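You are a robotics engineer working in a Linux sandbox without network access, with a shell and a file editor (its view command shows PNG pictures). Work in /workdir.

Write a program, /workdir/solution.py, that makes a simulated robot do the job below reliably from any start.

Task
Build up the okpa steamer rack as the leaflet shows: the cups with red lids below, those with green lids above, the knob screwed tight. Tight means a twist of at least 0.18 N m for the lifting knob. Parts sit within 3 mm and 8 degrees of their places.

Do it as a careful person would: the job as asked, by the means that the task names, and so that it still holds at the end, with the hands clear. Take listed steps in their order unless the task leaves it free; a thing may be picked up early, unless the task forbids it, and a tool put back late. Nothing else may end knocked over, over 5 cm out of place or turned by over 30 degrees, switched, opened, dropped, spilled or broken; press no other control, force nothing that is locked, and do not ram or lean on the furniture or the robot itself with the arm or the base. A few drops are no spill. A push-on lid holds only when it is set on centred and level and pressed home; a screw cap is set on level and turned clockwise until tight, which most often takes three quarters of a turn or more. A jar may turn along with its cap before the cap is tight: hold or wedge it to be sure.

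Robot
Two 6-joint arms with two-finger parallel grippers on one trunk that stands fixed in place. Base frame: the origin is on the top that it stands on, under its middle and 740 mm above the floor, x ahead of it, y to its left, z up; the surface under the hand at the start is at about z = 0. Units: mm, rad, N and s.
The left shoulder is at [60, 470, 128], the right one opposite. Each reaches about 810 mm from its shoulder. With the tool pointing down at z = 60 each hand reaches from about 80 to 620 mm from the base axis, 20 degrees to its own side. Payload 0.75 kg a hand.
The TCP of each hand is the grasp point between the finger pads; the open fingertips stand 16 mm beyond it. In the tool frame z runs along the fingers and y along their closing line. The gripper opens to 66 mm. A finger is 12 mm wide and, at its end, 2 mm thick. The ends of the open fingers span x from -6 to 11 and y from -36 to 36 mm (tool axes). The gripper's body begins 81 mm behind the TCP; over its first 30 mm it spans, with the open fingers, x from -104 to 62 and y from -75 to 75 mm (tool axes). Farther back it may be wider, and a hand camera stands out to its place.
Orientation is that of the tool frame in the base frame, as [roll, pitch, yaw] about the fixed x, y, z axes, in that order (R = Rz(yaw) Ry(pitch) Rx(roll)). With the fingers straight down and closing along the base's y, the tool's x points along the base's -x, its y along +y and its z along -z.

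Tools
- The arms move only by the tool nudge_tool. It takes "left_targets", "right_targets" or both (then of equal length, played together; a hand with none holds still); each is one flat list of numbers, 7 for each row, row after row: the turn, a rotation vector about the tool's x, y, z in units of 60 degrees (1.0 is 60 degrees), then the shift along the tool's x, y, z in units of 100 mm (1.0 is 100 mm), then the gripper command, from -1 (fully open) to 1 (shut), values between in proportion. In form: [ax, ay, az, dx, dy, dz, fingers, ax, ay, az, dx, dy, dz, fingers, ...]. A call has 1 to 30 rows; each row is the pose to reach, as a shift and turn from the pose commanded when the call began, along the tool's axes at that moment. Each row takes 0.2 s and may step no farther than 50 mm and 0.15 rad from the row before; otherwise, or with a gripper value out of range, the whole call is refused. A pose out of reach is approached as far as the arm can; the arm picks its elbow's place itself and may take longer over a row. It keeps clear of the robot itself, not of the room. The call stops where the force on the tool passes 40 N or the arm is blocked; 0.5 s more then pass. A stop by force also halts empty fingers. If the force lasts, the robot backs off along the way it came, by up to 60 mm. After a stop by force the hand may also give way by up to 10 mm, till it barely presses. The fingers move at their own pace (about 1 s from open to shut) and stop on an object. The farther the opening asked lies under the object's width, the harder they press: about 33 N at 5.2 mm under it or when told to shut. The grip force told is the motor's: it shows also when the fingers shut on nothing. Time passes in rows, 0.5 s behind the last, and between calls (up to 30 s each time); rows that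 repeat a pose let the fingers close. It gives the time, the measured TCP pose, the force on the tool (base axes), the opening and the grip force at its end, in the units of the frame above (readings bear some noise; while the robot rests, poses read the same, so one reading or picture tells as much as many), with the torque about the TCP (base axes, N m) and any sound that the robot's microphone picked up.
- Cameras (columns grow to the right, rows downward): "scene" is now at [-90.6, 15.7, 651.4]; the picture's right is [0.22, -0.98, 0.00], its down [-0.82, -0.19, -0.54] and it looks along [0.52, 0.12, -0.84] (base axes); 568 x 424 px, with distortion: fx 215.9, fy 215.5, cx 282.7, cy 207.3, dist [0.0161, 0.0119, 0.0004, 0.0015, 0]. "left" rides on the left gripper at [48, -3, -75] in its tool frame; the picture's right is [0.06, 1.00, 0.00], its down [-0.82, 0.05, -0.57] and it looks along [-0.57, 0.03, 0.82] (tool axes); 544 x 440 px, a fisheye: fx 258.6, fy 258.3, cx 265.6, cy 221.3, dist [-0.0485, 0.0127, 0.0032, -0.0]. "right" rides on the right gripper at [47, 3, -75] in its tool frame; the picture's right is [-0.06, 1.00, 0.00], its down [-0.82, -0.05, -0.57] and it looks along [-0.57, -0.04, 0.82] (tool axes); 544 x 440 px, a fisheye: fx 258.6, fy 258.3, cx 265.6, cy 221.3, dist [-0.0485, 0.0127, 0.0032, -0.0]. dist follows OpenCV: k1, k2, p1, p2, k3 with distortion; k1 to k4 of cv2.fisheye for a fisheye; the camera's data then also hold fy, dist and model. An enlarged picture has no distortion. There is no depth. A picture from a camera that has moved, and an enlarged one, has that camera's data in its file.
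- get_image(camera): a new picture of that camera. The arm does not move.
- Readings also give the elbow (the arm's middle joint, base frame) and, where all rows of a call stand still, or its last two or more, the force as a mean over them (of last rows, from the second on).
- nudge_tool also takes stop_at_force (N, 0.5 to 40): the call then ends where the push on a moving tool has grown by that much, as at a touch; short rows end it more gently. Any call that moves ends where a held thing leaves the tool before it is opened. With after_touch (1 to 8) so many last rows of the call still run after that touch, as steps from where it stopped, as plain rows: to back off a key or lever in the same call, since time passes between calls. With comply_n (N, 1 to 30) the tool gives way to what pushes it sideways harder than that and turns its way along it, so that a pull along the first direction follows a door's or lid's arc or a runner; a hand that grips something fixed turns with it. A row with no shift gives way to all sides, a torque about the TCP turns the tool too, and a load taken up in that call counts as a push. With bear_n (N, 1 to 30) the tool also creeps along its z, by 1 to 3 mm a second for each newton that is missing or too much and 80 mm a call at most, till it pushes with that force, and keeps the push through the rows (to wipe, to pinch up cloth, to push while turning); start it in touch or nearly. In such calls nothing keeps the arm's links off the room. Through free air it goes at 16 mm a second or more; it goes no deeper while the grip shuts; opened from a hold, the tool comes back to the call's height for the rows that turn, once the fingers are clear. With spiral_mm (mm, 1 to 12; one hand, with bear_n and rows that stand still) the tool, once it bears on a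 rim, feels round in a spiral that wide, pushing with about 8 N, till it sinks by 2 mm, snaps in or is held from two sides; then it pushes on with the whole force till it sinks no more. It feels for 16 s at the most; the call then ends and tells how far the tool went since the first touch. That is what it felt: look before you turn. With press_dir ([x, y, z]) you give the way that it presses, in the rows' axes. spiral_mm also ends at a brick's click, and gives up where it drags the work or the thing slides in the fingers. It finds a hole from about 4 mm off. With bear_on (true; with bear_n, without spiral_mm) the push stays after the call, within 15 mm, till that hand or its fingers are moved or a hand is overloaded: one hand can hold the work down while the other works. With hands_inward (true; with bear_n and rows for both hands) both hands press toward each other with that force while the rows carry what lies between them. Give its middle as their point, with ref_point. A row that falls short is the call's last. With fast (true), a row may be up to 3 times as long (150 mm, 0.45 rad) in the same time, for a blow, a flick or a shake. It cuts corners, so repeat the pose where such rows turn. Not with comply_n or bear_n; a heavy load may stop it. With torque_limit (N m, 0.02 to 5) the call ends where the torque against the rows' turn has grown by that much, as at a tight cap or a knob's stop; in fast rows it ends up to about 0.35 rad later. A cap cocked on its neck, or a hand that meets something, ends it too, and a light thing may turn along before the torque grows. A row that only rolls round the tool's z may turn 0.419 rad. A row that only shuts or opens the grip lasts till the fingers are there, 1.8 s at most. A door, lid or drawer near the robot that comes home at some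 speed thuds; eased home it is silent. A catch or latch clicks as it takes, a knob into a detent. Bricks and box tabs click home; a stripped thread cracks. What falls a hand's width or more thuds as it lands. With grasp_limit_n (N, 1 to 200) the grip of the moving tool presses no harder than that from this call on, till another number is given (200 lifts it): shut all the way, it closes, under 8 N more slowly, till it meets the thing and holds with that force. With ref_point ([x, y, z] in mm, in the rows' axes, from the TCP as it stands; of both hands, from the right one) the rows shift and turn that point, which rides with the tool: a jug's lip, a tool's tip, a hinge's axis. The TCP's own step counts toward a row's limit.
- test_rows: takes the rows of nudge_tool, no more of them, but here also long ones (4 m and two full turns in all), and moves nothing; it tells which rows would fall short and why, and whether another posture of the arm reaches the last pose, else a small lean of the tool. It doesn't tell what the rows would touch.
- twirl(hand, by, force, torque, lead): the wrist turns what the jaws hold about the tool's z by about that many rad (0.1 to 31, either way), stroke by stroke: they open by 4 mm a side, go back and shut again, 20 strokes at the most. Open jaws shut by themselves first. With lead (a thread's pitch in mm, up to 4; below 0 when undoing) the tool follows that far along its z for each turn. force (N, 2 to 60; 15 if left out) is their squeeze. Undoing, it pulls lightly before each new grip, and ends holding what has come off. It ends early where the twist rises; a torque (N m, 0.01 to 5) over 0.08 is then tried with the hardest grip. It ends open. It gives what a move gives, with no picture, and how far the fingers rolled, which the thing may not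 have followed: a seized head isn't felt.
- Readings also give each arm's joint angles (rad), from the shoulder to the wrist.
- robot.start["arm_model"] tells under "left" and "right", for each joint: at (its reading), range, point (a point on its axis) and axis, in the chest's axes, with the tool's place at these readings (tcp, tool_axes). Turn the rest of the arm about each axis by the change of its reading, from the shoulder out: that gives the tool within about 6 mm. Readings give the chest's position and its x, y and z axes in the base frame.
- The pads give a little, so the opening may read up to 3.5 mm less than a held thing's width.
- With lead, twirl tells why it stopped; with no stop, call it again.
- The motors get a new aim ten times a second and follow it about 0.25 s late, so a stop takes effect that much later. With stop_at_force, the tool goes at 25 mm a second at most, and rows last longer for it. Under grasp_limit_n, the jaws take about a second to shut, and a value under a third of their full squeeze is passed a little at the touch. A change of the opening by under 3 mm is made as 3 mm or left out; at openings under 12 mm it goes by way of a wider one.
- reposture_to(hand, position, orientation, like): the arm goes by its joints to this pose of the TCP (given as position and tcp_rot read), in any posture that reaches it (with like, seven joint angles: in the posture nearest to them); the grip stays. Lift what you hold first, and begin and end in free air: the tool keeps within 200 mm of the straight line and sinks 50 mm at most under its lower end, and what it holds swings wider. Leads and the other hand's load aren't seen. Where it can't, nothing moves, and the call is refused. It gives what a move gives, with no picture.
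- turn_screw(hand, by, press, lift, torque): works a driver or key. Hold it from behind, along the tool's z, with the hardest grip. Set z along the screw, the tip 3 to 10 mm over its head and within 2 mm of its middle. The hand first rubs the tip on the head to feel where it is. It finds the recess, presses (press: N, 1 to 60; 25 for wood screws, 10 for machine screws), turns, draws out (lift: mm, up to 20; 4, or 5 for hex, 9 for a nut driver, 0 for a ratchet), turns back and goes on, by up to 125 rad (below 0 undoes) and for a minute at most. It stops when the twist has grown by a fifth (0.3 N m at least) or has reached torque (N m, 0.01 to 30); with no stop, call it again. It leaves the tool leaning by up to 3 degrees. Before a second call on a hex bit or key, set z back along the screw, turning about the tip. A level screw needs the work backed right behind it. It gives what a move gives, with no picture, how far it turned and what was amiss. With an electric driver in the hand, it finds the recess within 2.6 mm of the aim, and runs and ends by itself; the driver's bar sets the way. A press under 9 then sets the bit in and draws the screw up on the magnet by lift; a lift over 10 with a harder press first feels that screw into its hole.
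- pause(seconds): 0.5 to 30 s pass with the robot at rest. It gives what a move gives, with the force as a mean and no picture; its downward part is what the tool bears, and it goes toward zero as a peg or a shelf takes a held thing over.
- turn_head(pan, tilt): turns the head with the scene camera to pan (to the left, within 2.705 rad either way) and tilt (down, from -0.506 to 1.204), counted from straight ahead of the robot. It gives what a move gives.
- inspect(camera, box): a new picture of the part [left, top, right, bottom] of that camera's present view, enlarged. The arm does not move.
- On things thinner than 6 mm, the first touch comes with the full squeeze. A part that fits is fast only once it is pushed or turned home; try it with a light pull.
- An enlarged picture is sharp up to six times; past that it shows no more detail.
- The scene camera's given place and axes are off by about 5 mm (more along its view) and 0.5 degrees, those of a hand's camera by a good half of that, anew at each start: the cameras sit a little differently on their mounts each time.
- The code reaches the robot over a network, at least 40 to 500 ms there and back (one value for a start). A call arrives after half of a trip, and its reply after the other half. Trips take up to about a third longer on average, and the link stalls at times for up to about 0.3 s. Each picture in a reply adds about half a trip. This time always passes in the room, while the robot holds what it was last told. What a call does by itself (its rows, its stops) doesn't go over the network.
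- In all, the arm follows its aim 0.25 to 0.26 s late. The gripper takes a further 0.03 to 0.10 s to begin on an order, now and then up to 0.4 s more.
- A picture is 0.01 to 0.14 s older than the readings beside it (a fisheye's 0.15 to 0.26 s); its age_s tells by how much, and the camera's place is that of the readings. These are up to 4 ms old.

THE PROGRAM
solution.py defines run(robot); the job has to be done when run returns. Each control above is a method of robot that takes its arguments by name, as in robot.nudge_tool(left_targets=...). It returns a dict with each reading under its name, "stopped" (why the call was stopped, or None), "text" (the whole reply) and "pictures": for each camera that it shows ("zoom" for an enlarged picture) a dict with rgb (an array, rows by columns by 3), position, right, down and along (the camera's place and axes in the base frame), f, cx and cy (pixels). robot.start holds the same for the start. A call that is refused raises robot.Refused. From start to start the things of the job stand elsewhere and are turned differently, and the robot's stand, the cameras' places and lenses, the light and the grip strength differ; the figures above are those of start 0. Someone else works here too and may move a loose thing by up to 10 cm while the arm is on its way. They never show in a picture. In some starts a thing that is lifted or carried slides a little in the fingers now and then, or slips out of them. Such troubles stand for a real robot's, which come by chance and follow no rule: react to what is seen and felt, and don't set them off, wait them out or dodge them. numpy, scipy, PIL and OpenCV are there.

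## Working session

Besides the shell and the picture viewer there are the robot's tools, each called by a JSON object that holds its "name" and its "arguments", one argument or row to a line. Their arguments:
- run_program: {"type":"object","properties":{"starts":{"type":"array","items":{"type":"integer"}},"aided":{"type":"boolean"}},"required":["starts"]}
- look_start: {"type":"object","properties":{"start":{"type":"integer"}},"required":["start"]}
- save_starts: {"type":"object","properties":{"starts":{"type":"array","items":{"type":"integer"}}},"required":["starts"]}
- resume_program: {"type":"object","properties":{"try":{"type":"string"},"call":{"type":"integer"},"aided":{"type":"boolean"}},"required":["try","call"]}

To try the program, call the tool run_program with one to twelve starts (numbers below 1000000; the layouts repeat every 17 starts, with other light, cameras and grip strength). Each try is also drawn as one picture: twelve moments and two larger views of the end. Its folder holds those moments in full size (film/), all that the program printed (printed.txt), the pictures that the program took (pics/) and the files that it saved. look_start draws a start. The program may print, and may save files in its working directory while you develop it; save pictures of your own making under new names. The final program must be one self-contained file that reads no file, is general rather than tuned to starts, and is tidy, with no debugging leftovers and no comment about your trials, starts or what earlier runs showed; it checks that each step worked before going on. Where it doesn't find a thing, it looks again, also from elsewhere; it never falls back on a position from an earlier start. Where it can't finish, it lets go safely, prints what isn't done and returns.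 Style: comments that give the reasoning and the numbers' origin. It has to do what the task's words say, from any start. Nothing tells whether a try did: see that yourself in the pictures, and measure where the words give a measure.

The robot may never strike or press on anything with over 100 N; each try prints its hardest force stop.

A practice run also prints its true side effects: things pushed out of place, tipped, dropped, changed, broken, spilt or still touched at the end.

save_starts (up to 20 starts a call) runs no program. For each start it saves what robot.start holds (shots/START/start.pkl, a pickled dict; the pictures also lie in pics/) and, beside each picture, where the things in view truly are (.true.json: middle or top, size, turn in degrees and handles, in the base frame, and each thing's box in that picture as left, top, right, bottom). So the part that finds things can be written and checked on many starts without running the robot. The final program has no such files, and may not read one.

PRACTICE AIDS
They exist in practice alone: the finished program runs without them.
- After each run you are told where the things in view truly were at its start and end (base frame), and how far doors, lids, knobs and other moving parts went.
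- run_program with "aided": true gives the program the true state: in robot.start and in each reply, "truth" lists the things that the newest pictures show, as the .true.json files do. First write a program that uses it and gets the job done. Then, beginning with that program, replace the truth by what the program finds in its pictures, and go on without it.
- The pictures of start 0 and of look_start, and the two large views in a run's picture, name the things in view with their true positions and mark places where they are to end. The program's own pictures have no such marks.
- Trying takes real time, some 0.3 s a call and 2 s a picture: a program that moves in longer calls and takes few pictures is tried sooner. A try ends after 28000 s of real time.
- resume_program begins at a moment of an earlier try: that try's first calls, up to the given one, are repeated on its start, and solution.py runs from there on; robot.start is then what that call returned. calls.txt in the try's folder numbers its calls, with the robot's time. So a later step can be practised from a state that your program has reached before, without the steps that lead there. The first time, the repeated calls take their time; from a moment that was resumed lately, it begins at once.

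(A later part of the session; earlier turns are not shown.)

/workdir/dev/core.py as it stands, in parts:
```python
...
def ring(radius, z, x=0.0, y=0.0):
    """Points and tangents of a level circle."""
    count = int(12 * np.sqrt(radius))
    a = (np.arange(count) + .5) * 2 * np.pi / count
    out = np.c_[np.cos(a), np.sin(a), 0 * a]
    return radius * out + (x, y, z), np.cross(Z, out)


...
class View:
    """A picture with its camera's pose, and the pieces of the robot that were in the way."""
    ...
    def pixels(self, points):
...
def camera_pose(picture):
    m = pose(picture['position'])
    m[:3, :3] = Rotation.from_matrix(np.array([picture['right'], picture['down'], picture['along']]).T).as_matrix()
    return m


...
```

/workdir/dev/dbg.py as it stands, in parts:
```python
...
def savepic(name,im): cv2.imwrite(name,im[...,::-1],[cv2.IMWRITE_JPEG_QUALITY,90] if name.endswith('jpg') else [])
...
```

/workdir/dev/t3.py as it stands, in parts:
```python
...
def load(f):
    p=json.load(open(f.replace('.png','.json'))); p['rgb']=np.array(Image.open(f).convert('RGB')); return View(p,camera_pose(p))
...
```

```bash
cd /workdir && cat src/c_vision.py
```

```text
# ------------------------------------------------------------------ vision

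# A thing's visible edge points in space and in the picture, and what share of all its edges they are.
Outline = namedtuple('Outline', 'points uv normals colours rough shown')


class View:
    """A picture with its camera's pose, and the pieces of the robot that were in the way."""

    def __init__(self, picture, at, blockers=()):
        self.rgb, self.pose, self.blockers = picture['rgb'], at, list(blockers)
        self.focal = np.array([picture['f'], picture.get('fy', picture['f'])])
        self.centre = np.array([picture['cx'], picture['cy']])
        self.model, self.dist = picture.get('model'), picture.get('dist')
        smooth = cv2.GaussianBlur(self.rgb.astype(np.float32), (0, 0), .7)
        self.tone = 20 * np.sqrt(smooth + 10)       # evens out the grain between dark and bright
        # Shares of the brightness don't depend on the light. Red minus green reads
        # 0.47 on a red lid, -0.31 on a green one and under 0.1 on all else.
        r, g, b = np.moveaxis(smooth, -1, 0)
        total = r + g + b + 30
        warm = (r - g) / total
        self.colours = {RED: ramp(warm, .15, .35), GREEN: ramp(-warm, .08, .24), DARK: -1.5 * np.log(total)}
        self.fields = {}

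    def pixels(self, points):
        p = place(inv(self.pose), points)
        if self.model == 'fisheye':
            off = np.hypot(p[..., 0], p[..., 1]) + 1e-9
            angle = np.arctan2(off, p[..., 2])
            u = p[..., :2] * (angle * np.polyval([*self.dist[::-1], 1], angle ** 2) / off)[..., None]
        else:
            u = p[..., :2] / np.maximum(p[..., 2:], 1)
            if self.model:
                k1, k2, p1, p2, k3 = self.dist
                x, y, rr = u[..., 0], u[..., 1], (u ** 2).sum(-1)
                u = u * np.polyval([k3, k2, k1, 1], rr)[..., None] + np.stack(
                    [2 * p1 * x * y + p2 * (rr + 2 * x * x), 2 * p2 * x * y + p1 * (rr + 2 * y * y)], -1)
        return u * self.focal + self.centre

    def covers(self, uv):
        inside = ((uv > 3) & (uv < np.array(self.rgb.shape[1::-1]) - 4)).all(-1)
        if self.model == 'fisheye':     # its picture is round
            inside &= norm(uv - self.centre, axis=-1) < .48 * self.rgb.shape[1]
        return inside

    def outline(self, thing, others=None):
        """The thing's visible edges. Without others, only its own body counts as hiding them."""
        eye = self.pose[:3, 3]
        own = inv(thing.pose)
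        points, tangents, inward, colours, rough = thing.shape.edges(place(own, eye)[0])
        keep = np.flatnonzero(~thing.shape.hides(points, place(own, eye)[0]))
        uv = self.pixels(place(thing.pose, points))
        keep = keep[np.unique(uv[keep] // 3 @ (1, 1e4), return_index=True)[1]]      # crowded points tell no more than one
        whole = max(len(keep), 1)
        if others is not None:
            keep = keep[self.covers(uv[keep])]
            for other in (*others, *self.blockers):
                if other is not thing and len(keep):
                    back = inv(other.pose)
                    keep = keep[~other.shape.hides(place(back @ thing.pose, points[keep]), place(back, eye)[0])]
        points, uv = points[keep], uv[keep]
        along, inward = (self.pixels(place(thing.pose, points + .1 * d[keep])) - uv for d in (tangents, inward))
        normals = unit(along)[:, ::-1] * (1, -1)
        normals[(inward * normals).sum(1) > 0] *= -1
        return Outline(place(thing.pose, points), uv, normals, colours[keep], rough[keep], len(keep) / whole)

    def crossings(self, uv, normals, colours, span):
        """Offsets and weights of the four best edges within span pixels along each normal."""
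        steps = np.arange(-span - 3, span + 3.1, .5)
        along = normals[:, None, ::-1] * (1, -1)

        def profile(image, aside):
            grid = (uv[:, None] + steps[:, None] * normals[:, None] + aside * along).astype(np.float32)
            return cv2.remap(image, grid, None, cv2.INTER_CUBIC, borderMode=cv2.BORDER_REPLICATE)

        tone = np.mean([profile(self.tone, aside) for aside in (-1.5, 0, 1.5)], axis=0)
        slope = norm(tone[:, 2:] - tone[:, :-2], axis=2)
        left, mid, right = slope[:, 4:-6], slope[:, 5:-5], slope[:, 6:-4]
        # The grain makes slopes of about 2; stronger edges count more, up to a point.
        weights = ((mid >= left) & (mid > right)) * np.sqrt(ramp(mid, 2.5, 20))
        offsets = steps[6:-6] + .25 * (left - right) / np.minimum(left - 2 * mid + right, -1e-6)
        for colour in set(colours) & set(self.colours):
            share = profile(self.colours[colour], 0)[colours == colour]
            weights[colours == colour] *= ramp(share[:, :-12] - share[:, 12:], .1, .5)
        best = np.argsort(-weights, axis=1)[:, :4]
        return np.take_along_axis(offsets, best, 1), np.take_along_axis(weights, best, 1)

    def field(self, colour):
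        """The edges' directions as vectors of length up to 1; with doubled angles where their sign is unknown."""
        if colour not in self.fields:
            image = self.colours.get(colour, self.tone)
            gx, gy = (cv2.Sobel(image, cv2.CV_32F, *order) / 8 for order in ((1, 0), (0, 1)))
            if colour in self.colours:
                field = -np.dstack([gx, gy]) / np.sqrt(gx * gx + gy * gy + .06 ** 2)[..., None]
            else:
                xx, xy, yy = (cv2.GaussianBlur((a * b).sum(2), (0, 0), .8) for a, b in ((gx, gx), (gx, gy), (gy, gy)))
                field = np.dstack([xx - yy, 2 * xy]) / (xx + yy + 3 ** 2)[..., None]
            self.fields[colour] = cv2.GaussianBlur(field, (0, 0), .6)
        return self.fields[colour]

    def slide(self, uv, normals, colours, span):
        """Slides an outline over the picture by up to span pixels: the best score (up to 1) and its shift."""
        if len(uv) == 0:
            return 0.0, np.zeros(2)
        uv = np.rint(uv).astype(int)
        corner, size = uv.min(0), np.ptp(uv, axis=0) + 1
        doubled = np.c_[normals[:, 0] ** 2 - normals[:, 1] ** 2, 2 * normals.prod(1)]
        colours = np.maximum(colours, WHITE)        # the edges without a sign share one field
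        scores = 0
        for colour in set(colours):
            these = colours == colour
            stencil = np.zeros((size[1], size[0], 2), np.float32)
            np.add.at(stencil, tuple((uv - corner)[these].T[::-1]), (doubled if colour == WHITE else normals)[these])
            patch = cv2.warpAffine(self.field(colour), np.c_[np.eye(2), span - corner], (size + 2 * span).tolist(),
                                   flags=cv2.INTER_NEAREST)
            scores = scores + cv2.matchTemplate(patch, stencil, cv2.TM_CCORR)
        v, u = np.unravel_index(scores.argmax(), scores.shape)
        return scores[v, u] / len(uv), np.array([u, v]) - span


class Freedom:
    """Lets some things and views move together in a fit, by about spread: shift and turn in the axes of pivot."""

    def __init__(self, members, pivot, spread):
        self.members, self.pivot, self.spread = members, pivot, np.array(spread, float)


def alone(thing, shift, turn, rise=None, spin=None):
    """The freedom of a single thing in world axes; rise and spin are for z where they differ."""
    rise, spin = shift if rise is None else rise, turn if spin is None else spin
    return Freedom([thing], pose(thing.middle), [shift, shift, rise, turn, turn, spin])


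def fit(views, things, freedoms, others=(), span=8):
    """Moves what is free until the things' outlines lie on the edges in the views.

    Each outline point is drawn to the edges near it, at first to all within span
    pixels and at last only to those within one. Returns the covariance of the
    freedoms and leaves each thing's support and shown share with it.
    """
    spread = np.concatenate([f.spread for f in freedoms])
    used = np.zeros(len(spread))            # in units of spread, so the prior is the identity
    knowledge = np.eye(len(spread))
    for reach in [span] + [s for s in (12, 8, 5, 3) if s < span] + [3]:
        slopes, offsets, weights, slack, owners = [], [], [], [], []
        for thing in things:
            thing.support = thing.shown = 0.0
            for view in views:
                points, uv, normals, colours, rough, shown = view.outline(thing, (*things, *others))
                if len(points) == 0:
                    continue
                thing.shown = max(thing.shown, shown)
                pull = np.stack([((view.pixels(points + .01 * axis) - uv) * normals).sum(1) / .01
                                 for axis in (X, Y, Z)], 1)
                slopes.append(np.hstack([
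                    ((thing in f.members) - (view in f.members)) * part @ f.pivot[:3, :3]
                    for f in freedoms for part in (pull, np.cross(points - f.pivot[:3, 3], pull))]) * spread)
                offset, weight = view.crossings(uv, normals, colours, reach)
                offsets.append(offset)
                weights.append(weight)
                slack.append((rough * norm(pull, axis=1))[:, None])
                owners += [thing] * len(points)
        if not owners:
            break
        slopes, offsets, weights, slack = map(np.vstack, (slopes, offsets, weights, slack))
        step = np.zeros(len(spread))
        for blur in np.geomspace(reach / 2, max(reach / 6, .7), 10):
            blur = np.hypot(blur, slack)
            near = weights * np.exp(-.5 * ((offsets - (slopes @ step)[:, None]) / blur) ** 2)
            near /= (near.sum(1, keepdims=True) + .15) * (2 * blur) ** 2     # 0.15: the edge may be missing
            knowledge = slopes.T @ (slopes * near.sum(1)[:, None]) + np.eye(len(spread))
            step = np.linalg.solve(knowledge, slopes.T @ (near * offsets).sum(1) - used)
        used += step
        for f, change in zip(freedoms, (step * spread).reshape(-1, 6)):
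            change = f.pivot @ pose(change[:3], change[3:]) @ inv(f.pivot)
            for member in f.members:
                member.pose = change @ member.pose
        matched = ((abs(offsets - (slopes @ step)[:, None]) < 1 + 1.5 * slack) * ramp(weights, 0, .5)).max(1)
        for thing in set(owners):
            thing.support = matched[[owner is thing for owner in owners]].mean()
    return inv(knowledge) * np.outer(spread, spread)


TABLE = np.array([[-60, -640], [640, 760]])     # the part of the table that is searched: all that the arms reach
GRAIN = 1.25                                    # mm of table per pixel of a plan view


def plan_view(views):
    """Joins views taken from one point into one that looks straight down; level circles stay circles in it."""
    eye = views[0].pose[:3, 3]
    rows, columns = ((TABLE[1] - TABLE[0]) / GRAIN).astype(int)
    v, u = np.mgrid[:rows, :columns]
    ground = np.dstack([TABLE[1, 0] - GRAIN * v, TABLE[1, 1] - GRAIN * u, 0 * u])
    total, weight = np.zeros((rows, columns, 3)), np.full((rows, columns, 1), 1e-9)
    for view in views:
        uv = view.pixels(ground)
        margin = np.minimum(uv, np.array(view.rgb.shape[1::-1]) - uv).min(2)
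        share = (view.covers(uv) * ramp(margin, 0, 30))[..., None]       # feathered, so seams make no edges
        total += share * cv2.remap(view.rgb, uv.astype(np.float32), None, cv2.INTER_CUBIC)
        weight += share
    at = pose(eye)
    at[:3, :3] = np.array([-Y, -X, -Z]).T
    cy, cx = (TABLE[1] - eye[:2]) / GRAIN
    return View({'rgb': total / weight, 'f': eye[2] / GRAIN, 'cx': cx, 'cy': cy}, at, views[0].blockers)


def resting(shape, lean, direction):
    """A part's pose on the table, its middle over the origin and its axis leaning toward direction."""
    m = about(Z, direction) @ about(Y, lean) @ pose(-shape.height / 2 * Z)
    return lifted(m, -place(m, shape.skin)[:, 2].min())


def ways_to_lie(kind):
    """Pairs of lean and direction. A tapered cup lies at 75 degrees; a tier repeats every quarter turn."""
    if kind == 'stand':
        return [(0, 0)]
    if kind == 'tier':
        return [(0, a) for a in np.arange(0, 90, 7.5) * DEG]
    if 'cup' in kind:
        return [(0, 0), (np.pi, 0)] + [(75 * DEG, a) for a in np.arange(0, 360, 15) * DEG]
    return [(0, 0)] + [(np.pi / 2, a) for a in np.arange(0, 180, 15) * DEG]


def align(view, thing, span, others=None):
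    """Shifts a thing over the table, by up to span mm, to where its outline fits best. Returns the score."""
    _, uv, normals, colours, _, shown = view.outline(thing, others)
    per_mm = (view.pixels(thing.middle + np.array([X, Y])) - view.pixels(thing.middle[None])).T
    score, shift = view.slide(uv, normals, colours, int(min(span * norm(per_mm, 2), 150)))
    thing.pose = pose((*np.linalg.lstsq(per_mm, shift, rcond=.05)[0], 0)) @ thing.pose
    return score * ramp(shown, 0, .6)


def guesses(view, kind, spot, span, others=None):
    """For each way to lie, the place within span mm of spot that fits best; with scores, best first."""
    found = []
    for lean, direction in ways_to_lie(kind):
        thing = Thing(SHAPES[kind], pose((*spot[:2], BOARD / 2)) @ resting(SHAPES[kind], lean, direction), kind)
        found.append((align(view, thing, span, others) - .04 * (lean > 0), thing))      # in doubt it stands
    return sorted(found, key=lambda pair: -pair[0])


def spots_for(plan, kind):
    """Where to look for a part, and how far round each place: by a lid's colour, or else everywhere."""
    if 'cup' not in kind:
        span = 110 if SHAPES[kind].radius > 50 else 50
        return itertools.product(*(np.arange(low + span, high, 2 * span) for low, high in TABLE.T)), span
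    lids = (plan.colours[RED if 'red' in kind else GREEN] > .5).astype(np.uint8)
    depth = cv2.distanceTransform(lids, cv2.DIST_L2, 3)
    eye, spots = plan.pose[:3, 3], []
    while depth.max() > 2.5:        # a lid seen edge on is still 11 mm wide
        v, u = np.unravel_index(depth.argmax(), depth.shape)
        spots.append(eye[:2] - ((u, v) - plan.centre)[::-1] * (eye[2] - 40) / plan.focal[0])
        cv2.circle(depth, (int(u), int(v)), int(35 / GRAIN), 0, -1)
    return spots, 40
```

```bash
cd /workdir && cat src/d_arm.py dev/build.py dev/dbg.py
```

```text
# -------------------------------------------------------------------- arms

# The chain of robot.start['arm_model']: each joint's place in the link before it, and its axis.
LINKS = [((0, 0, 0), Z), ((0, 0, 0), Y), ((59.5, 0, 300), Y), ((0, 0, 200), Z), ((0, 0, 100), Y), ((0, 0, 199.7), Z)]
JOINT_RANGE = np.array([[-3.054, -1.815, .035, -3.054, -1.833, -3.054], [3.054, 1.222, 3.107, 3.054, 2.199, 3.054]])
UPPER_ARM, FOREARM, HAND = np.hypot(59.5, 300), 300.0, 199.7
ELBOW_SET = np.arctan2(59.5, 300)
OPEN = 66.0

# How far a joint's command has to lead it against friction and weight, when it
# moves down (first row) or up in angle. Each arm refines these as it goes.
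LEAD = np.array([[-.3, -1.7, -.9, -.2, -.4, -.3], [.3, 0, .3, .2, .4, .3]]) * DEG

# The robot's pieces, as (link, block), measured in pictures. The last link's frame is the tool's.
BODY = [(1, Block((60, -25, 25, -35, 35), (310, -25, 25, -35, 35), spacing=70)),
        (2, Block((-40, -35, 35, -50, 50), (300, -25, 25, -35, 35), spacing=50)),
        (5, Block((-230, -30, 30, -40, 40), (-96, -28, 28, -30, 30), spacing=30)),     # wrist
        (5, Block((-96, -33, 30, -76, 76), (-72, -24, 18, -76, 76))),                  # the fingers' rail
        (5, Block((-93, 20, 63, -10, 10), (-72, 42, 63, -10, 10))),                    # hand camera
        (5, Block((-130, -110, -25, -21, 21), (-88, -110, -62, -21, 21)))]             # block on the other side
FINGER = [Block((16, -6, 6, 0, 2), (-38, -26, 26, 0, 19), spacing=6), Block((-38, -28, 28, 0, 24), (-72, -20, 20, 0, 26))]

# What may be off about an arm, and by about how much (see the task's notes on readings and cameras):
# the joints' zeros, the place and lean of its foot, the place and turn of its camera on the hand.
DOUBT = np.r_[[3 * DEG] * 6, 8, 8, 4, .5 * DEG, .5 * DEG, 1e-6, [2.5] * 3, [.3 * DEG] * 3]


def chain(foot, q):
    """The frames of the six links for joint angles q (..., 6)."""
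    frames = [foot]
    for i, (at, axis) in enumerate(LINKS):
        frames.append(frames[-1] @ pose(at, np.multiply.outer(q[..., i], axis)))
    return frames[1:]


def solve(foot, tool):
    """Joint angles for tool poses, elbow up and wrist bent forward; NaN where they are out of reach."""
    tool = inv(foot) @ tool
    x, y, z = np.moveaxis(tool[..., :3, 3] - HAND * tool[..., :3, 2], -1, 0)
    bend = (x * x + y * y + z * z - UPPER_ARM ** 2 - FOREARM ** 2) / (2 * UPPER_ARM * FOREARM)
    bend = np.arccos(np.where(abs(bend) < 1, bend, np.nan))
    waist = np.arctan2(y, x)
    lean = np.arctan2(np.hypot(x, y), z) - np.arctan2(FOREARM * np.sin(bend), UPPER_ARM + FOREARM * np.cos(bend))
    r = about(Y, -np.nan_to_num(lean + bend)) @ about(Z, -waist) @ tool
    return np.stack([waist, lean - ELBOW_SET, bend + ELBOW_SET, np.arctan2(r[..., 1, 2], r[..., 0, 2]),
                     np.arccos(np.clip(r[..., 2, 2], -1, 1)), np.arctan2(r[..., 2, 1], -r[..., 2, 0])], -1)


def camera_pose(picture):
    m = pose(picture['position'])
    m[:3, :3] = Rotation.from_matrix(np.array([picture['right'], picture['down'], picture['along']]).T).as_matrix()
    return m


class Arm:
    """One arm, worked in joint angles, with its friction and its calibration allowed for."""

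    def __init__(self, robot, name):
        self.robot, self.name = robot, name
        self.side = 1 if name == 'left' else -1
        self.mirror = np.array([-self.side, 1, 1, -self.side, 1, -self.side])
        self.foot = pose((60, 470 * self.side, 128))
        self.note(robot.start)
        self.mount = inv(self.nominal(self.q)) @ camera_pose(robot.start['pictures'][name])
        self.mount[:3, 3] = 47.5, -3 * self.side, -75
        self.errors, self.sightings = np.zeros(len(DOUBT)), []
        self.lead, self.rising = LEAD.copy(), np.ones(6, bool)
        self.command = None         # the commanded joint angles, while they are known
        self.opening = OPEN
        self.load = None            # the part in the fingers

    def note(self, reply):
        self.reply = reply
        self.q = np.delete(reply[self.name + '_joint angles'], 2) * self.mirror     # the third reading is a dummy
        self.width = reply[self.name + '_grip_width']

    def nominal(self, q):
        return chain(self.foot, q)[-1]

    def frames(self, q, errors=None):
        """Where the links truly are at the readings q."""
        errors = self.errors if errors is None else errors
        return chain(self.foot @ pose(errors[6:9], errors[9:12]), q + errors[:6])

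    def tool(self, q=None):
        return self.frames(self.q if q is None else q)[-1]

    def joints(self, tool):
        """The readings at which the tool truly has these poses."""
        return solve(self.foot @ pose(self.errors[6:9], self.errors[9:12]), tool) - self.errors[:6]

    def eye(self, q, errors=None):
        errors = self.errors if errors is None else errors
        return self.frames(q, errors)[-1] @ pose(errors[12:15], errors[15:18]) @ self.mount

    def pieces(self, q, width):
        frames = self.frames(q)
        jaws = [frames[-1] @ about(Z, turn) @ pose(width / 2 * Y) for turn in (0, np.pi)]
        return [Thing(block, jaw) for jaw in jaws for block in FINGER] + [Thing(block, frames[i]) for i, block in BODY]

    def learn(self, seen, covariance):
        """Adds a camera pose, found from known things at the present readings, and solves the calibration anew."""
        unmodelled = np.diag([.8] * 3 + [.12 * DEG] * 3) ** 2
        self.sightings.append((self.q, seen, inv(np.linalg.cholesky(covariance + unmodelled))))

        def misfit(scaled):
            return np.concatenate([scaled] + [weigh @ gap(self.eye(q, scaled * DOUBT), camera)
                                              for q, camera, weigh in self.sightings])

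        self.errors = least_squares(misfit, self.errors / DOUBT, loss='soft_l1', f_scale=2.5).x * DOUBT

    def resume(self):
        """Rows count from the commanded pose, which can't be read; this sets it to a known one close by."""
        self.command = self.q + self.lead.mean(0)
        tool = self.nominal(self.command)
        self.note(self.robot.reposture_to(
            hand=self.name, position=tool[:3, 3].tolist(),
            orientation=Rotation.from_matrix(tool[:3, :3]).as_euler('xyz').tolist(),
            like=np.insert(self.command * self.mirror, 2, 0).tolist()))

    def send(self, commands, **options):
        """Plays commanded joint angles as rows, with rows put in between where the steps are too long."""
        poses = [self.nominal(self.command)]
        for before, after in zip([self.command, *commands], commands):
            step = gap(poses[-1], self.nominal(after))
            count = int(max(norm(step[:3]) / 46, norm(step[3:]) / .14)) + 1
            poses += list(self.nominal(np.linspace(before, after, count + 1)[1:]))
        for first in range(0, len(poses) - 1, 22):      # 22 rows stay under half a turn
            steps = [gap(np.eye(4), inv(poses[first]) @ m) for m in poses[first + 1:first + 23]]
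            rows = [[*step[3:] / (60 * DEG), *step[:3] / 100, 1 - 2 * self.opening / OPEN] for step in steps]
            self.note(self.robot.nudge_tool(**{self.name + '_targets': np.ravel(rows).tolist()}, **options))
            if self.reply['stopped'] or 'out of reach' in self.reply['text']:
                self.command = None
                raise Trouble(f"the {self.name} arm stopped short: {self.reply['stopped'] or 'out of reach'}")
        self.command = commands[-1]

    def follow(self, path, rest=2, free=True, **options):
        """Takes the readings through path. Each command leads its joint the way that it has to go.

        In free air what a joint then lacks is its friction, and is kept for the next move.
        """
        if self.command is None:
            self.resume()
        commands, last = [self.command], self.q
        for q in path:
            going = abs(q - last) > .06 * DEG       # a reading's steps are 0.088 degrees
            self.rising = np.where(going, q > last, self.rising)
            commands.append(np.where(going, q + np.where(self.rising, *self.lead[::-1]), commands[-1]))
            last = np.where(going, q, last)
        driven = last != self.q
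        self.send(commands[1:] + commands[-1:] * rest, **options)
        if free:
            way = self.rising.astype(int), np.arange(6)
            lead = np.clip(self.command - self.q, LEAD[way] - 1.5 * DEG, LEAD[way] + 1.5 * DEG)
            self.lead[way] = np.where(driven, lead, self.lead[way])

    def settle(self, q, within=1.0, tries=4):
        """Creeps up on the readings q until the tool is within so many mm."""
        for _ in range(tries):
            miss = gap(self.tool(), self.tool(q))
            if norm(miss[:3]) < within and norm(miss[3:]) < .4 * DEG * within:
                return
            self.follow([q])

    def line(self, goal, stride=25):
        """The readings along a straight way from the present pose to goal."""
        start = self.tool()
        step = gap(start, goal)
        count = int(max(norm(step[:3]), norm(step[3:]) * 300) / stride) + 1
        path = self.joints(np.array([moved(start, step * (i + 1) / count) for i in range(count)]))
        if not ((path > JOINT_RANGE[0]) & (path < JOINT_RANGE[1])).all():
            raise Trouble(f'the {self.name} arm does not reach')
        return path

    def arc(self, q, stride=40):
        """The readings along a way straight in the joints, easing in and out."""
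        stops = self.nominal(np.linspace(self.q, q, 8))
        steps = np.array([gap(a, b) for a, b in zip(stops, stops[1:])])
        count = int(7 * max(norm(steps[:, :3], axis=1).max(), 300 * norm(steps[:, 3:], axis=1).max()) / stride) + 1
        share = np.cumsum([.5] + [1] * (count - 1) + [.5]) / count
        return self.q + share[:, None] * (q - self.q)

    def grip(self, opening, force=200):
        self.opening = opening
        self.follow([self.q], rest=0, free=False, grasp_limit_n=force)


"""python3 dev/build.py [driver.py ...] -> solution.py (and dev/core.py without driver)"""
import glob,sys
core=''.join(open(f).read() for f in sorted(glob.glob('/workdir/src/*.py')))
open('/workdir/dev/core.py','w').write(core)
open('/workdir/solution.py','w').write(core.rstrip('\n')+'\n'+''.join('\n\n'+open(f).read() for f in sys.argv[1:]))
def overlay(view,things,others=(),sc=2,crop=True):
    im=cv2.resize(np.clip(view.rgb,0,255).astype(np.uint8),None,fx=sc,fy=sc,interpolation=cv2.INTER_CUBIC)
    im=(255*(im/255.)**.8).astype(np.uint8)
    for t in things:
        P,uv,n,c,ro,sh=view.outline(t,(*things,*others))
        if not len(uv): continue
        o,w=view.crossings(uv,n,c,3); ok=((abs(o)<1.3)&(w>.2)).any(1)
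        for u,k in zip(uv,ok):
            cv2.circle(im,tuple(int(a) for a in ((u+.5)*sc-.5)*16),18,(0,255,255) if k else (255,0,255),-1,cv2.LINE_AA,4)
    return im
def savepic(name,im): cv2.imwrite(name,im[...,::-1],[cv2.IMWRITE_JPEG_QUALITY,90] if name.endswith('jpg') else [])
def P(m): return '[%s | tilt %.2f,%.2f hd %.1f]'%(np.round(m[:3,3],1),np.degrees(m[0,2]),np.degrees(m[1,2]),np.degrees(heading(m)))
np.set_printoptions(precision=2,suppress=True,linewidth=200)
```

```bash
cd /workdir && cat dev/t5.py dev/t8.py dev/x4.py dev/lay.py
```

```text
from core import *
exec(open('/workdir/dev/dbg.py').read())
import pickle,time,glob,sys
from lay import layout
def taken(t,known):
    m=t.middle
    return m[0]>560 or norm(m[:2])<55 or norm(abs(m[:2])-(60,470))<105 or any(k.shape.distance(place(inv(k.pose),m))[0]<t.shape.radius*.3 for k in known)
def lowest(t): return place(t.pose,t.shape.skin)[:,2].min()
def levelling(things):
    flat=[t for t in things if t.kind!='knob' and tilt(t.pose)<3*DEG]
    up=np.median([t.pose[:3,2] for t in flat],axis=0); stand=[t for t in things if t.kind=='stand'][0].pose[:3,3]
    def level(x): return pose((*stand[:2],x[0]),(x[1],x[2],0))@pose(-stand)
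    def misfit(x):
        z=place(level(x),np.array([t.pose[:3,3] for t in flat]))[:,2]
        return np.r_[x[0]/.5,np.where(z<BOARD/2,z,z-BOARD)]
    r=least_squares(misfit,np.r_[0,np.cross(up,Z)[:2]],loss='soft_l1',x_scale=(1,.003,.003))
    return level(r.x)
OUT={}
for f in sorted(glob.glob('runs/00[67]*/data.pkl')):
    D=pickle.load(open(f,'rb')); s=int(f.split('start')[1].split('/')[0]); L=layout(s%17)
    tiles=[View(p,camera_pose(p)) for p in D['tiles']]; plan=plan_view(tiles)
    known=[]
    for kind,n in (('tier',2),('stand',1),('red cup',4),('green cup',4),('knob',1),('sleeve',1)):
        spots,span=spots_for(plan,kind)
        G=sorted([guesses(plan,kind,sp,span)[0] for sp in spots],key=lambda g:-g[0])
        G=[g for g in G if not taken(g[1],known)][:8]
        G=sorted([guesses(plan,kind,g[1].middle,15,known)[0] for g in G],key=lambda g:-g[0])
        for sc,t in G:
            if taken(t,known) or n==0: continue
            fit(tiles,[t],[alone(t,5,.1 if kind!='knob' else .01,spin=.1)],known,span=8)
            fit(tiles,[t],[alone(t,5,.1 if kind!='knob' else .01,spin=.1)],known,span=3)
            if kind in('knob','sleeve'): print(kind,'%.2f/%.2f t%.0f'%(sc,t.support,tilt(t.pose)/DEG),end=' ')
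            if t.support>.75: known.append(t); n-=1
            elif kind in('knob','sleeve'): break
    lv=levelling(known)
    for t in known: t.pose=lv@t.pose
    print('\nstart',s,'level',gap(np.eye(4),lv)[3:]/DEG,' '.join('%s %.1f/%.1f'%(t.kind[:2],lowest(t),tilt(t.pose)/DEG) for t in known))
    T=np.array([t['centre'] for t in L]); M=np.array([t.middle for t in known]); j=norm(M[:,None,:2]-T[:,:2],axis=2)
    j[:,['board' in t['name'] for t in L]]=999; A=T[j.argmin(1)]
    r=least_squares(lambda x:(place(pose((x[0],x[1],0),(0,0,x[2])),M)-A)[:,:2].ravel(),np.zeros(3),loss='soft_l1')
    print('   off',r.x[:2],r.x[2]/DEG,'res',norm(r.fun.reshape(-1,2),axis=1).round(1))
    OUT[s]=(f,lv,[(t.kind,t.pose) for t in known])
pickle.dump(OUT,open('/tmp/known.pkl','wb'))
from t6 import *
import time,sys
def locate(view,things):
    """wide search for a hand camera's pose"""
    start=view.pose; tries=[]
    for roll in np.array([-4,0,4])*DEG:
        view.pose=start@about(Z,roll)
        O=[view.outline(t,things) for t in things]
        uv,n,c=(np.concatenate(col) for col in list(zip(*O))[1:4])
        mid=norm(uv-view.centre,axis=1)<220
        sc,sh=view.slide(uv[mid],n[mid],c[mid],45)
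        tries.append((sc,view.pose@pose(turn=np.r_[sh[1],-sh[0],0]/view.focal[0])))
    sc,view.pose=max(tries,key=lambda t:t[0])
    for span in(20,5): cov=fit([view],things,[Freedom([view],pose(view.pose[:3,3]),[12]*3+[3*DEG]*3)],span=span)
    return sc,cov,sum(t.support*t.shown for t in things)/max(sum(t.shown for t in things),1e-9)
if __name__=='__main__':
  OUT={}
  for s in K:
    D,tiles,things=truthed(s)
    class R: start=D['start']
    arms={n:Arm(R,n) for n in('left','right')}; views=[]
    for n,a in arms.items():
        o=[]; t0=time.time(); V=[]
        for n2,q,cmd,q1,q2,r in D['looks']:
            if n2!=n: continue
            a.q=q1; v=View(r['pictures'][n],a.eye(q1),a.pieces(q1,66)); p0=v.pose
            sc,cov,sup=locate(v,things); g=gap(p0,v.pose)
            o.append('%.2f:%.1f/%.1f'%(sup,norm(g[:3]),norm(g[3:])/DEG))
            if sup>.7: a.learn(v.pose,cov); V.append((q1,cmd,v,cov))
        print(s,n,' '.join(o),'%.0fs'%(time.time()-t0))
        G=np.array([gap(a.eye(q),v.pose) for q,c,v,cov in V])
        print('    dq',a.errors[:6]/DEG,'foot',a.errors[6:9],a.errors[9:11]/DEG,'mount',a.errors[12:15],a.errors[15:]/DEG,'rms',np.sqrt((G[:,:3]**2).mean(0)),np.sqrt((G[:,3:]**2).mean(0))/DEG)
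        for q,c,v,cov in V: v.blockers=a.pieces(q,66)
        OUT[s,n]=(a.mount,[(q,c,v.pose,cov) for q,c,v,cov in V],a.errors); views+=[v for _,_,v,_ in V]
    OUT[s]=([(dict(rgb=v.rgb,f=v.focal[0],fy=v.focal[1],cx=v.centre[0],cy=v.centre[1],model=v.model,dist=v.dist),v.pose,[([b for b in FINGER+[x[1] for x in BODY]].index(p.shape),p.pose) for p in v.blockers]) for v in tiles+views],[(t.kind,t.pose) for t in things])
  pickle.dump(OUT,open('/tmp/cal.pkl','wb'))
import pickle
DOWN=about(Y,np.pi)
def run(robot):
    D={'start':robot.start,'tiles':[],'looks':[],'steps':[]}
    arms=[Arm(robot,n) for n in('left','right')]
    def at(a,az,r,z,lean,roll):
        return pose(a.foot[:3,3]*(1,1,0))@about(Z,-a.side*az*DEG)@pose((r,0,z))@about(Y,-lean*DEG)@DOWN@about(Z,roll*DEG)
    try:
        for a in arms:
            a.follow(a.arc(a.joints(at(a,0,270,260,0,0))),rest=3)
        r=robot.get_image(camera='scene'); D['full']=r; D['park']=[a.q for a in arms]
        full=View(r['pictures']['scene'],camera_pose(r['pictures']['scene']))
        xs=np.linspace(*TABLE[:,0],3); ys=np.linspace(*TABLE[:,1],5)
        for i in range(2):
            for j in range(4):
                uv=full.pixels(np.array(list(itertools.product(xs[i:i+2],ys[j:j+2],[0.]))))
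                box=np.clip(np.r_[uv.min(0)-4,uv.max(0)+4],0,[568,424]*2)
                D['tiles'].append(robot.inspect(camera='scene',box=[int(v) for v in box])['pictures']['zoom'])
        for a in arms:
            for k,v in enumerate([(10,300,230,0,0),(5,380,170,10,80),(30,330,220,-10,-90),(58,440,240,5,0),(60,450,230,35,0),(62,440,235,0,110),(55,420,240,15,-100),(85,330,170,0,0),(70,230,170,-10,60),(20,250,150,25,0)]):
                q=a.joints(at(a,*v))
                a.follow(a.arc(q),rest=3); q1=a.q
                r=robot.get_image(camera=a.name)
                a.note(robot.pause(seconds=.5))
                D['looks'].append((a.name,q,a.command,q1,a.q,r))
            a.follow(a.arc(a.joints(at(a,0,270,260,0,0))),rest=3)
    finally:
        pickle.dump(D,open('data.pkl','wb'))
import json,glob
def layout(s):
    seen={}
    for c in('scene','left','right'):
        d=json.load(open(f'shots/{s}/pics/000_{c}.true.json'))
        k=[k for k in d if isinstance(d[k],list)][0] if 'things' not in d else 'things'
        for t in d[k]: seen[(t['name'],tuple(t['centre']))]=t
    return list(seen.values())
if __name__=='__main__':
    for s in range(17):
        L=layout(s); o=[]
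        for n,a in (('stand','S'),('tier','T'),('red','r'),('green','g'),('sleeve','v'),('knob','k'),('left cup board','B')):
            for t in L:
                if n in t['name']:
                    o.append('%s(%d,%d%s%s)'%(a,t['centre'][0],t['centre'][1],',y%d'%t['yaw'] if a in 'ST' or t['tilt']>10 else '',',t%d'%t['tilt'] if t['tilt'] else ''))
        print(s,' '.join(o))
```

```bash
cd /workdir && python3 dev/lay.py; cat shots/0/pics/000_scene.true.json | head -c 3000
```

```text
0 S(339,150,y90) T(407,474,y85) T(425,-278,y-102) r(113,291) r(261,-224) r(233,519) r(328,-68) g(238,-303) g(204,430) g(111,-66) g(472,312) v(473,154) k(484,76) B(360,400)
1 S(336,68,y-82) T(414,421,y89) T(414,-372,y-175) r(87,333) r(248,-199) r(115,219) r(488,-35) g(251,-337) g(271,356) g(234,-110,t2) g(397,226) v(475,269) k(387,-163) B(360,350)
2 S(293,74,y3) T(466,395,y-84) T(432,-328,y26) r(250,460) r(228,-261) r(162,233) r(481,48) g(227,-349) g(118,328) g(205,-130) g(501,-56) v(468,153) k(423,-86) B(351,341)
3 S(311,136,y25) T(418,490,y-90) T(443,-281,y174) r(211,587) r(259,-102) r(101,317) r(489,88) g(133,-242) g(213,450) g(103,-23) g(373,270,y-179,t75) v(426,279,y0,t90) k(393,-60) B(360,450)
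4 S(330,50,y-90) T(418,390,y-90) T(479,-290,y-5) r(32,301) r(270,-268) r(130,233) r(483,55) g(238,-353) g(265,377) g(152,-110,y-99,t75) g(330,190,y33,t16) v(489,143) k(507,-134) B(360,350)
5 S(323,22,y-105) T(434,389,y167) T(467,-346,y-25) r(259,260) r(238,-265) r(256,375) r(493,-44) g(211,-366) g(103,263) g(238,-177) g(359,167,y3,t75) v(491,50) k(461,-153) B(360,350)
6 S(268,22,y4) T(461,390,y92) T(469,-350,y126) r(249,438) r(238,-265) r(205,220) r(352,-146) g(238,-353) g(85,284) g(92,-111) g(322,240) v(469,148) k(481,-13) B(350,346)
7 S(346,-25,y157) T(454,297,y2) T(496,-401,y-101) r(23,119) r(260,-372) r(235,216) r(323,-168,y172,t75) g(267,-460) g(79,289) g(136,-237) g(324,147) v(498,72) k(409,-225) B(360,250)
8 S(333,128,y104) T(499,429,y7,t5) T(412,-316,y-4) r(241,535) r(238,-215) r(91,258) r(479,-117) g(238,-303) g(225,431) g(163,-71,y95,t75) g(495,54) v(484,188) k(477,-20) B(336,405)
9 S(269,69,y27) T(504,416,y2) T(419,-391,y95,t5) r(273,478) r(231,-259) r(170,246) r(348,-65,y179,t75) g(230,-347) g(81,299) g(233,-135) g(329,248) v(466,-19) k(498,-116) B(363,352)
10 S(274,-39,y4) T(444,298,y-180) T(445,-404,y-12) r(276,244) r(240,-367) r(33,331) r(356,-228) g(252,-459) g(75,167) g(211,-223) g(365,134) v(489,77) k(489,4) B(365,256)
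11 S(290,144,y-64) T(418,490,y-90) T(425,-267,y103) r(260,553) r(238,-165) r(207,445) r(336,-55) g(107,-245) g(135,338) g(112,-34) g(412,333) v(484,73) k(506,-28) B(360,450)
12 S(271,96,y176) T(396,396,y93) T(485,-334,y95) r(204,465) r(20,-296) r(66,237) r(444,-90,y-176,t75) g(261,-363) g(238,379) g(258,-262) g(482,-22) v(325,266) k(499,116) B(360,365)
13 S(328,171,y166) T(418,490,y-90) T(443,-248,y-59) r(152,603,y16,t75) r(238,-165) r(275,341) r(334,45,y-165,t75) g(151,-267,y-146,t75) g(144,312) g(154,-16,y-117,t75) g(380,328) v(490,205) k(464,-53) B(360,450)
14 S(278,-52,y86) T(479,303,y-93) T(494,-395,y88) r(51,294) r(273,-316) r(130,148) r(469,-228) g(233,-442) g(274,382) g(126,-212) g(366,112) v(460,75,y-2,t90) k(466,-57) B(360,250)
15 S(307,40,y86) T(448,381,y175) T(485,-301,y-65) r(101,221) r(238,-245) r(268,343) r(475,61) g(264,-350) g(158,351) g(242,-157) g(404,163,y180,t75) v(472,138) k(488,-38) B(360,350)
16 S(325,7,y-91) T(424,384,y-89) T(445,-346,y161) r(53,252) r(241,-267) r(139,303) r(478,33) g(206,-361) g(236,214) g(114,-113) g(398,183,y-105,t16) v(370,258) k(494,-44) B(366,344)
{"time_s": 0.0, "things": [{"name": "steamer stand", "centre": [339.0, 150.0, 80.0], "size": [180.0, 180.0, 159.0], "yaw": 90.0, "tilt": 0, "foot_top_z": [0.0, 159.0], "box": [248, 168, 298, 220]}, {"name": "steamer tier", "centre": [407.0, 474.0, 24.0], "size": [186.0, 186.0, 30.0], "yaw": 85.0, "tilt": 0, "foot_top_z": [9.0, 39.0], "box": [171, 151, 221, 188]}, {"name": "red okpa cup", "centre": [113.0, 291.0, 26.0], "size": [57.0, 57.0, 52.0], "yaw": -158.0, "tilt": 0, "foot_top_z": [0.0, 52.0], "box": [198, 233, 219, 255]}, {"name": "red okpa cup", "centre": [261.0, -224.0, 35.0], "size": [57.0, 57.0, 52.0], "yaw": 100.0, "tilt": 0, "foot_top_z": [9.0, 61.0], "box": [374, 222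, 397, 243]}, {"name": "red okpa cup", "centre": [233.0, 519.0, 35.0], "size": [57.0, 57.0, 52.0], "yaw": -72.0, "tilt": 0, "foot_top_z": [9.0, 61.0], "box": [147, 188, 169, 207]}, {"name": "red okpa cup", "centre": [328.0, -68.0, 35.0], "size": [57.0, 57.0, 52.0], "yaw": 79.0, "tilt": 0, "foot_top_z": [9.0, 61.0], "box": [327, 195, 346, 215]}, {"name": "steamer tier", "centre": [425.0, -278.0, 24.0], "size": [186.0, 186.0, 30.0], "yaw": -102.0, "tilt": 0, "foot_top_z": [9.0, 39.0], "box": [369, 177, 425, 222]}, {"name": "green okpa cup", "centre": [238.0, -303.0, 35.0], "size": [57.0, 57.0, 52.0], "yaw": 90.0, "tilt": 0, "foot_top_z": [9.0, 61.0], "box": [402, 233, 427, 255]}, {"name": "green okpa cup", "centre": [204.0, 430.0, 35.0], "size": [57.0, 57.0, 52.0], "yaw": 5.0, "tilt": 0, "foot_top_z": [9.0, 61.0], "box": [168, 199, 190, 219]}, {"name": "green okpa cup", "centre": [111.0, -66.0, 26.0], "size": [57.0, 57.0, 52.0], "yaw": 134.0, "tilt": 0, "foot_top_z": [0.0, 52.0], "box": [318, 258, 339, 281]}, {"name": "green okpa cup", "centre": [472.0, 312.0, 35.0], "size": [57.0, 57.0, 52.0], "yaw": 75.0, "tilt": 0, "foot_top_z": [9.0, 61.0], "box": [232, 148, 247, 167]}, {"name": "spacer sleeve", "centre": [473.0, 154.0, 20.0], "size": [26.0, 26.0, 40.0], "yaw": 31.0, "tilt": 0, "foot_top_z": [0.0, 40.0], "box": [276, 161, 284, 173]}, {"name": "lifting knob", "centre": [484.0, 76.0, 14.0], "size": [36.0, 34.0, 28.0], "yaw": 10.0, "tilt": 0, "foot_top_z": [0.0, 28.0], "box": [296, 165, 305, 175]}, {"name": "right cup board", "centre": [360.0, -200.0, 5.0], "size": [280.0, 320.0, 9.0], "yaw": -90.0, "tilt": 0, "foot_top_z": [0.0, 9.0], "box": [327, 169, 423, 264]}, {"name": "steamer leaflet", "centre": [640.0, 100.0, 133.0], "size": [420.0, 193.0, 265.0], "yaw": -90.0, "tilt":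 0, "foot_top_z": [0.0, 265.0], "box": [247, 70, 373, 168]}, {"name": "left cup board", "centre": [360.0, 400.0, 5.0], "size": [280.0, 320.0, 9.0], "yaw": -90.0, "tilt": 0, "foot_top_z": [0.0, 9.0], "box": [154, 147, 257, 226]}]}
```

View /workdir/start0/pics/000_scene.png

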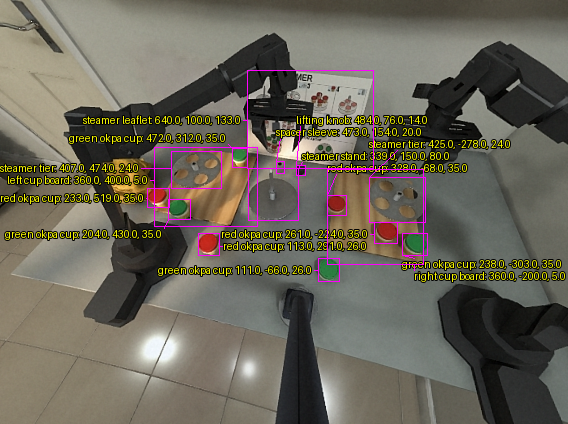

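```bash
cd /workdir && ls runs/007_start21 runs/007_start21/pics && cat runs/007_start21/calls.txt | head -30
```

```text
runs/007_start21:
calls.txt
data.pkl
film
film.png
pics
printed.txt
solution.py

runs/007_start21/pics:
000_left.json
000_left.png
000_right.json
000_right.png
000_scene.json
000_scene.png
006_scene.json
006_scene.png
007_zoom.json
007_zoom.png
008_zoom.json
008_zoom.png
009_zoom.json
009_zoom.png
010_zoom.json
010_zoom.png
011_zoom.json
011_zoom.png
012_zoom.json
012_zoom.png
013_zoom.json
013_zoom.png
014_zoom.json
014_zoom.png
016_left.json
016_left.png
020_left.json
020_left.png
026_left.json
026_left.png
030_left.json
030_left.png
033_left.json
033_left.png
037_left.json
037_left.png
043_left.json
043_left.png
047_left.json
047_left.png
050_left.json
050_left.png
054_left.json
054_left.png
059_right.json
059_right.png
063_right.json
063_right.png
069_right.json
069_right.png
073_right.json
073_right.png
076_right.json
076_right.png
080_right.json
080_right.png
086_right.json
086_right.png
089_right.json
089_right.png
093_right.json
093_right.png
097_right.json
097_right.png
1 0.8 s reposture_to
2 5.4 s nudge_tool
3 6.3 s reposture_to
4 9.2 s nudge_tool
5 9.4 s get_image
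6 9.7 s inspect
7 10.0 s inspect
8 10.4 s inspect
9 10.7 s inspect
10 11.0 s inspect
11 11.3 s inspect
12 11.6 s inspect
13 11.9 s inspect
14 13.9 s nudge_tool
15 14.2 s get_image
16 15.5 s pause
17 19.0 s nudge_tool
18 19.2 s get_image
19 20.5 s pause
20 25.6 s nudge_tool
21 26.8 s nudge_tool
22 26.9 s get_image
23 28.3 s pause
24 33.0 s nudge_tool
25 33.2 s get_image
26 34.5 s pause
27 36.8 s nudge_tool
28 37.0 s get_image
29 38.4 s pause
30 43.1 s nudge_tool
```

```bash
cd /workdir && cat dev/t6.py mont.py; cat > dev/t11.py <<'E'
from core import *
exec(open('/workdir/dev/dbg.py').read())
import pickle
D=pickle.load(open('runs/007_start21/data.pkl','rb'))
ims=[]
for k in (0,3,2):
    p=D['tiles'][k]; v=View(p,camera_pose(p)); im=(255*(p['rgb']/255.)**.55).astype(np.uint8).copy()
    for s in(1,-1):
        for r,z,c in((130,0,(255,0,0)),(100,30,(0,255,0)),(70,100,(0,255,255))):
            for u in v.pixels(ring(r,z,60,470*s)[0]): cv2.circle(im,tuple(int(a) for a in np.clip(u,-9,999)),1,c,-1)
    ims.append(cv2.resize(im,(568,421)))
savepic('pics/base.jpg',np.hstack(ims))
E
python3 dev/t11.py
```

```text
from t3 import *
import glob
from lay import layout
K=pickle.load(open('/tmp/known.pkl','rb'))
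KEY={'stand':'stand','tier':'tier','red cup':'red okpa','green cup':'green okpa','sleeve':'sleeve','knob':'knob'}
def truthed(s):
    f,lv,kn=K[s]; D=pickle.load(open(f,'rb')); L=[t for t in D['full']['truth']]
    tiles=[View(p,camera_pose(p)) for p in D['tiles']]; things=[];A=[];B=[]
    for kind,m in kn:
        t=Thing(SHAPES[kind],inv(lv)@m,kind); c=min([l for l in L if KEY[kind] in l['name']],key=lambda l:norm(t.middle-l['centre']))
        if c['tilt']>0 or norm(t.middle-c['centre'])>30: continue
        A.append(t.middle); t.pose=pose((*c['centre'][:2],c['foot_top_z'][0]),(0,0,c['yaw']*DEG)); B.append(t.middle); things.append(t)
    r=least_squares(lambda x:(place(pose(x[:3],x[3:]),np.array(A))-B).ravel(),np.zeros(6))
    for v in tiles: v.pose=pose(r.x[:3],r.x[3:])@v.pose
    fr=lambda:[Freedom(tiles,pose((300,0,0)),[5,5,5,.01,.01,.01])]+[alone(t,.3,1e-6,1e-6,.005) for t in things]
    fit(tiles,things,fr(),span=8); fit(tiles,things,fr(),span=3)
    return D,tiles,things
if __name__=='__main__':
  R={}
  for s in K:
    D,tiles,things=truthed(s)
    g=gap(camera_pose(D['tiles'][0]),tiles[0].pose); print(s,'cam err',g[:3],g[3:]/DEG,' '.join('%.2f'%t.support for t in things))
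    o=[]
    for t in things:
        for v in tiles:
            Pp,uv,n,c,ro,sh=v.outline(t,things)
            if not len(uv): continue
            of,w=v.crossings(uv,n,c,3); L=place(inv(t.pose),Pp); e=place(inv(t.pose),v.pose[:3,3])[0]
            for i in range(len(uv)):
                if w[i,0]<.3: continue
                x=L[i]; cen=np.zeros(2); name=t.kind[-3:]
                if t.kind=='tier' and abs(x[2]-PLATE)<.01 and norm(x[:2])<88: cen=np.array(min(HOLES,key=lambda h:norm(x[:2]-h[:2]))[:2]); name='hole'
                out=unit(np.r_[x[:2]-cen,0]); d=(v.pixels(place(t.pose,x+.01*out))[0]-uv[i])@n[i]/.01
                side=out[:2]@unit(e[:2]); side='near' if side>.6 else 'far' if side<-.6 else 'side'
                z=round(x[2],1); z=z if any(abs(z-k)<.01 for k in (0,3,4.5,30,41,44,51,52,40,28,4,24)) else 'fl%d'%(x[2]//40)
                R.setdefault((name,str(z),round(norm(x[:2]-cen)) if not isinstance(z,str) else 0,side),[]).append(of[i,0]/d)
        m=t.pose.copy(); fit(tiles,[t],[alone(t,5,.1 if t.kind!='knob' else .01)],things,span=3); o.append('%s %.1f'%(t.kind[:2],t.pose[2,3]-m[2,3])); t.pose=m
    print('    free dz',' '.join(o))
  for k in sorted(R):
    if len(R[k])>25: print(k,len(R[k]),np.percentile(R[k],[25,50,75]))
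import sys
from PIL import Image, ImageDraw
def mont(files,out,cols=3,scale=1.0):
    ims=[Image.open(f).convert('RGB') for f in files]
    if scale!=1: ims=[i.resize((int(i.width*scale),int(i.height*scale)),Image.LANCZOS) for i in ims]
    w=max(i.width for i in ims);h=max(i.height for i in ims)
    rows=(len(ims)+cols-1)//cols
    m=Image.new('RGB',(w*cols,h*rows))
    for k,i in enumerate(ims):
        ImageDraw.Draw(i).text((3,3),files[k].split('/')[-1],fill=(255,255,0))
        m.paste(i,(w*(k%cols),h*(k//cols)))
    m.save(out)
if __name__=='__main__':
    mont(sys.argv[4:],sys.argv[1],int(sys.argv[2]),float(sys.argv[3]))
```

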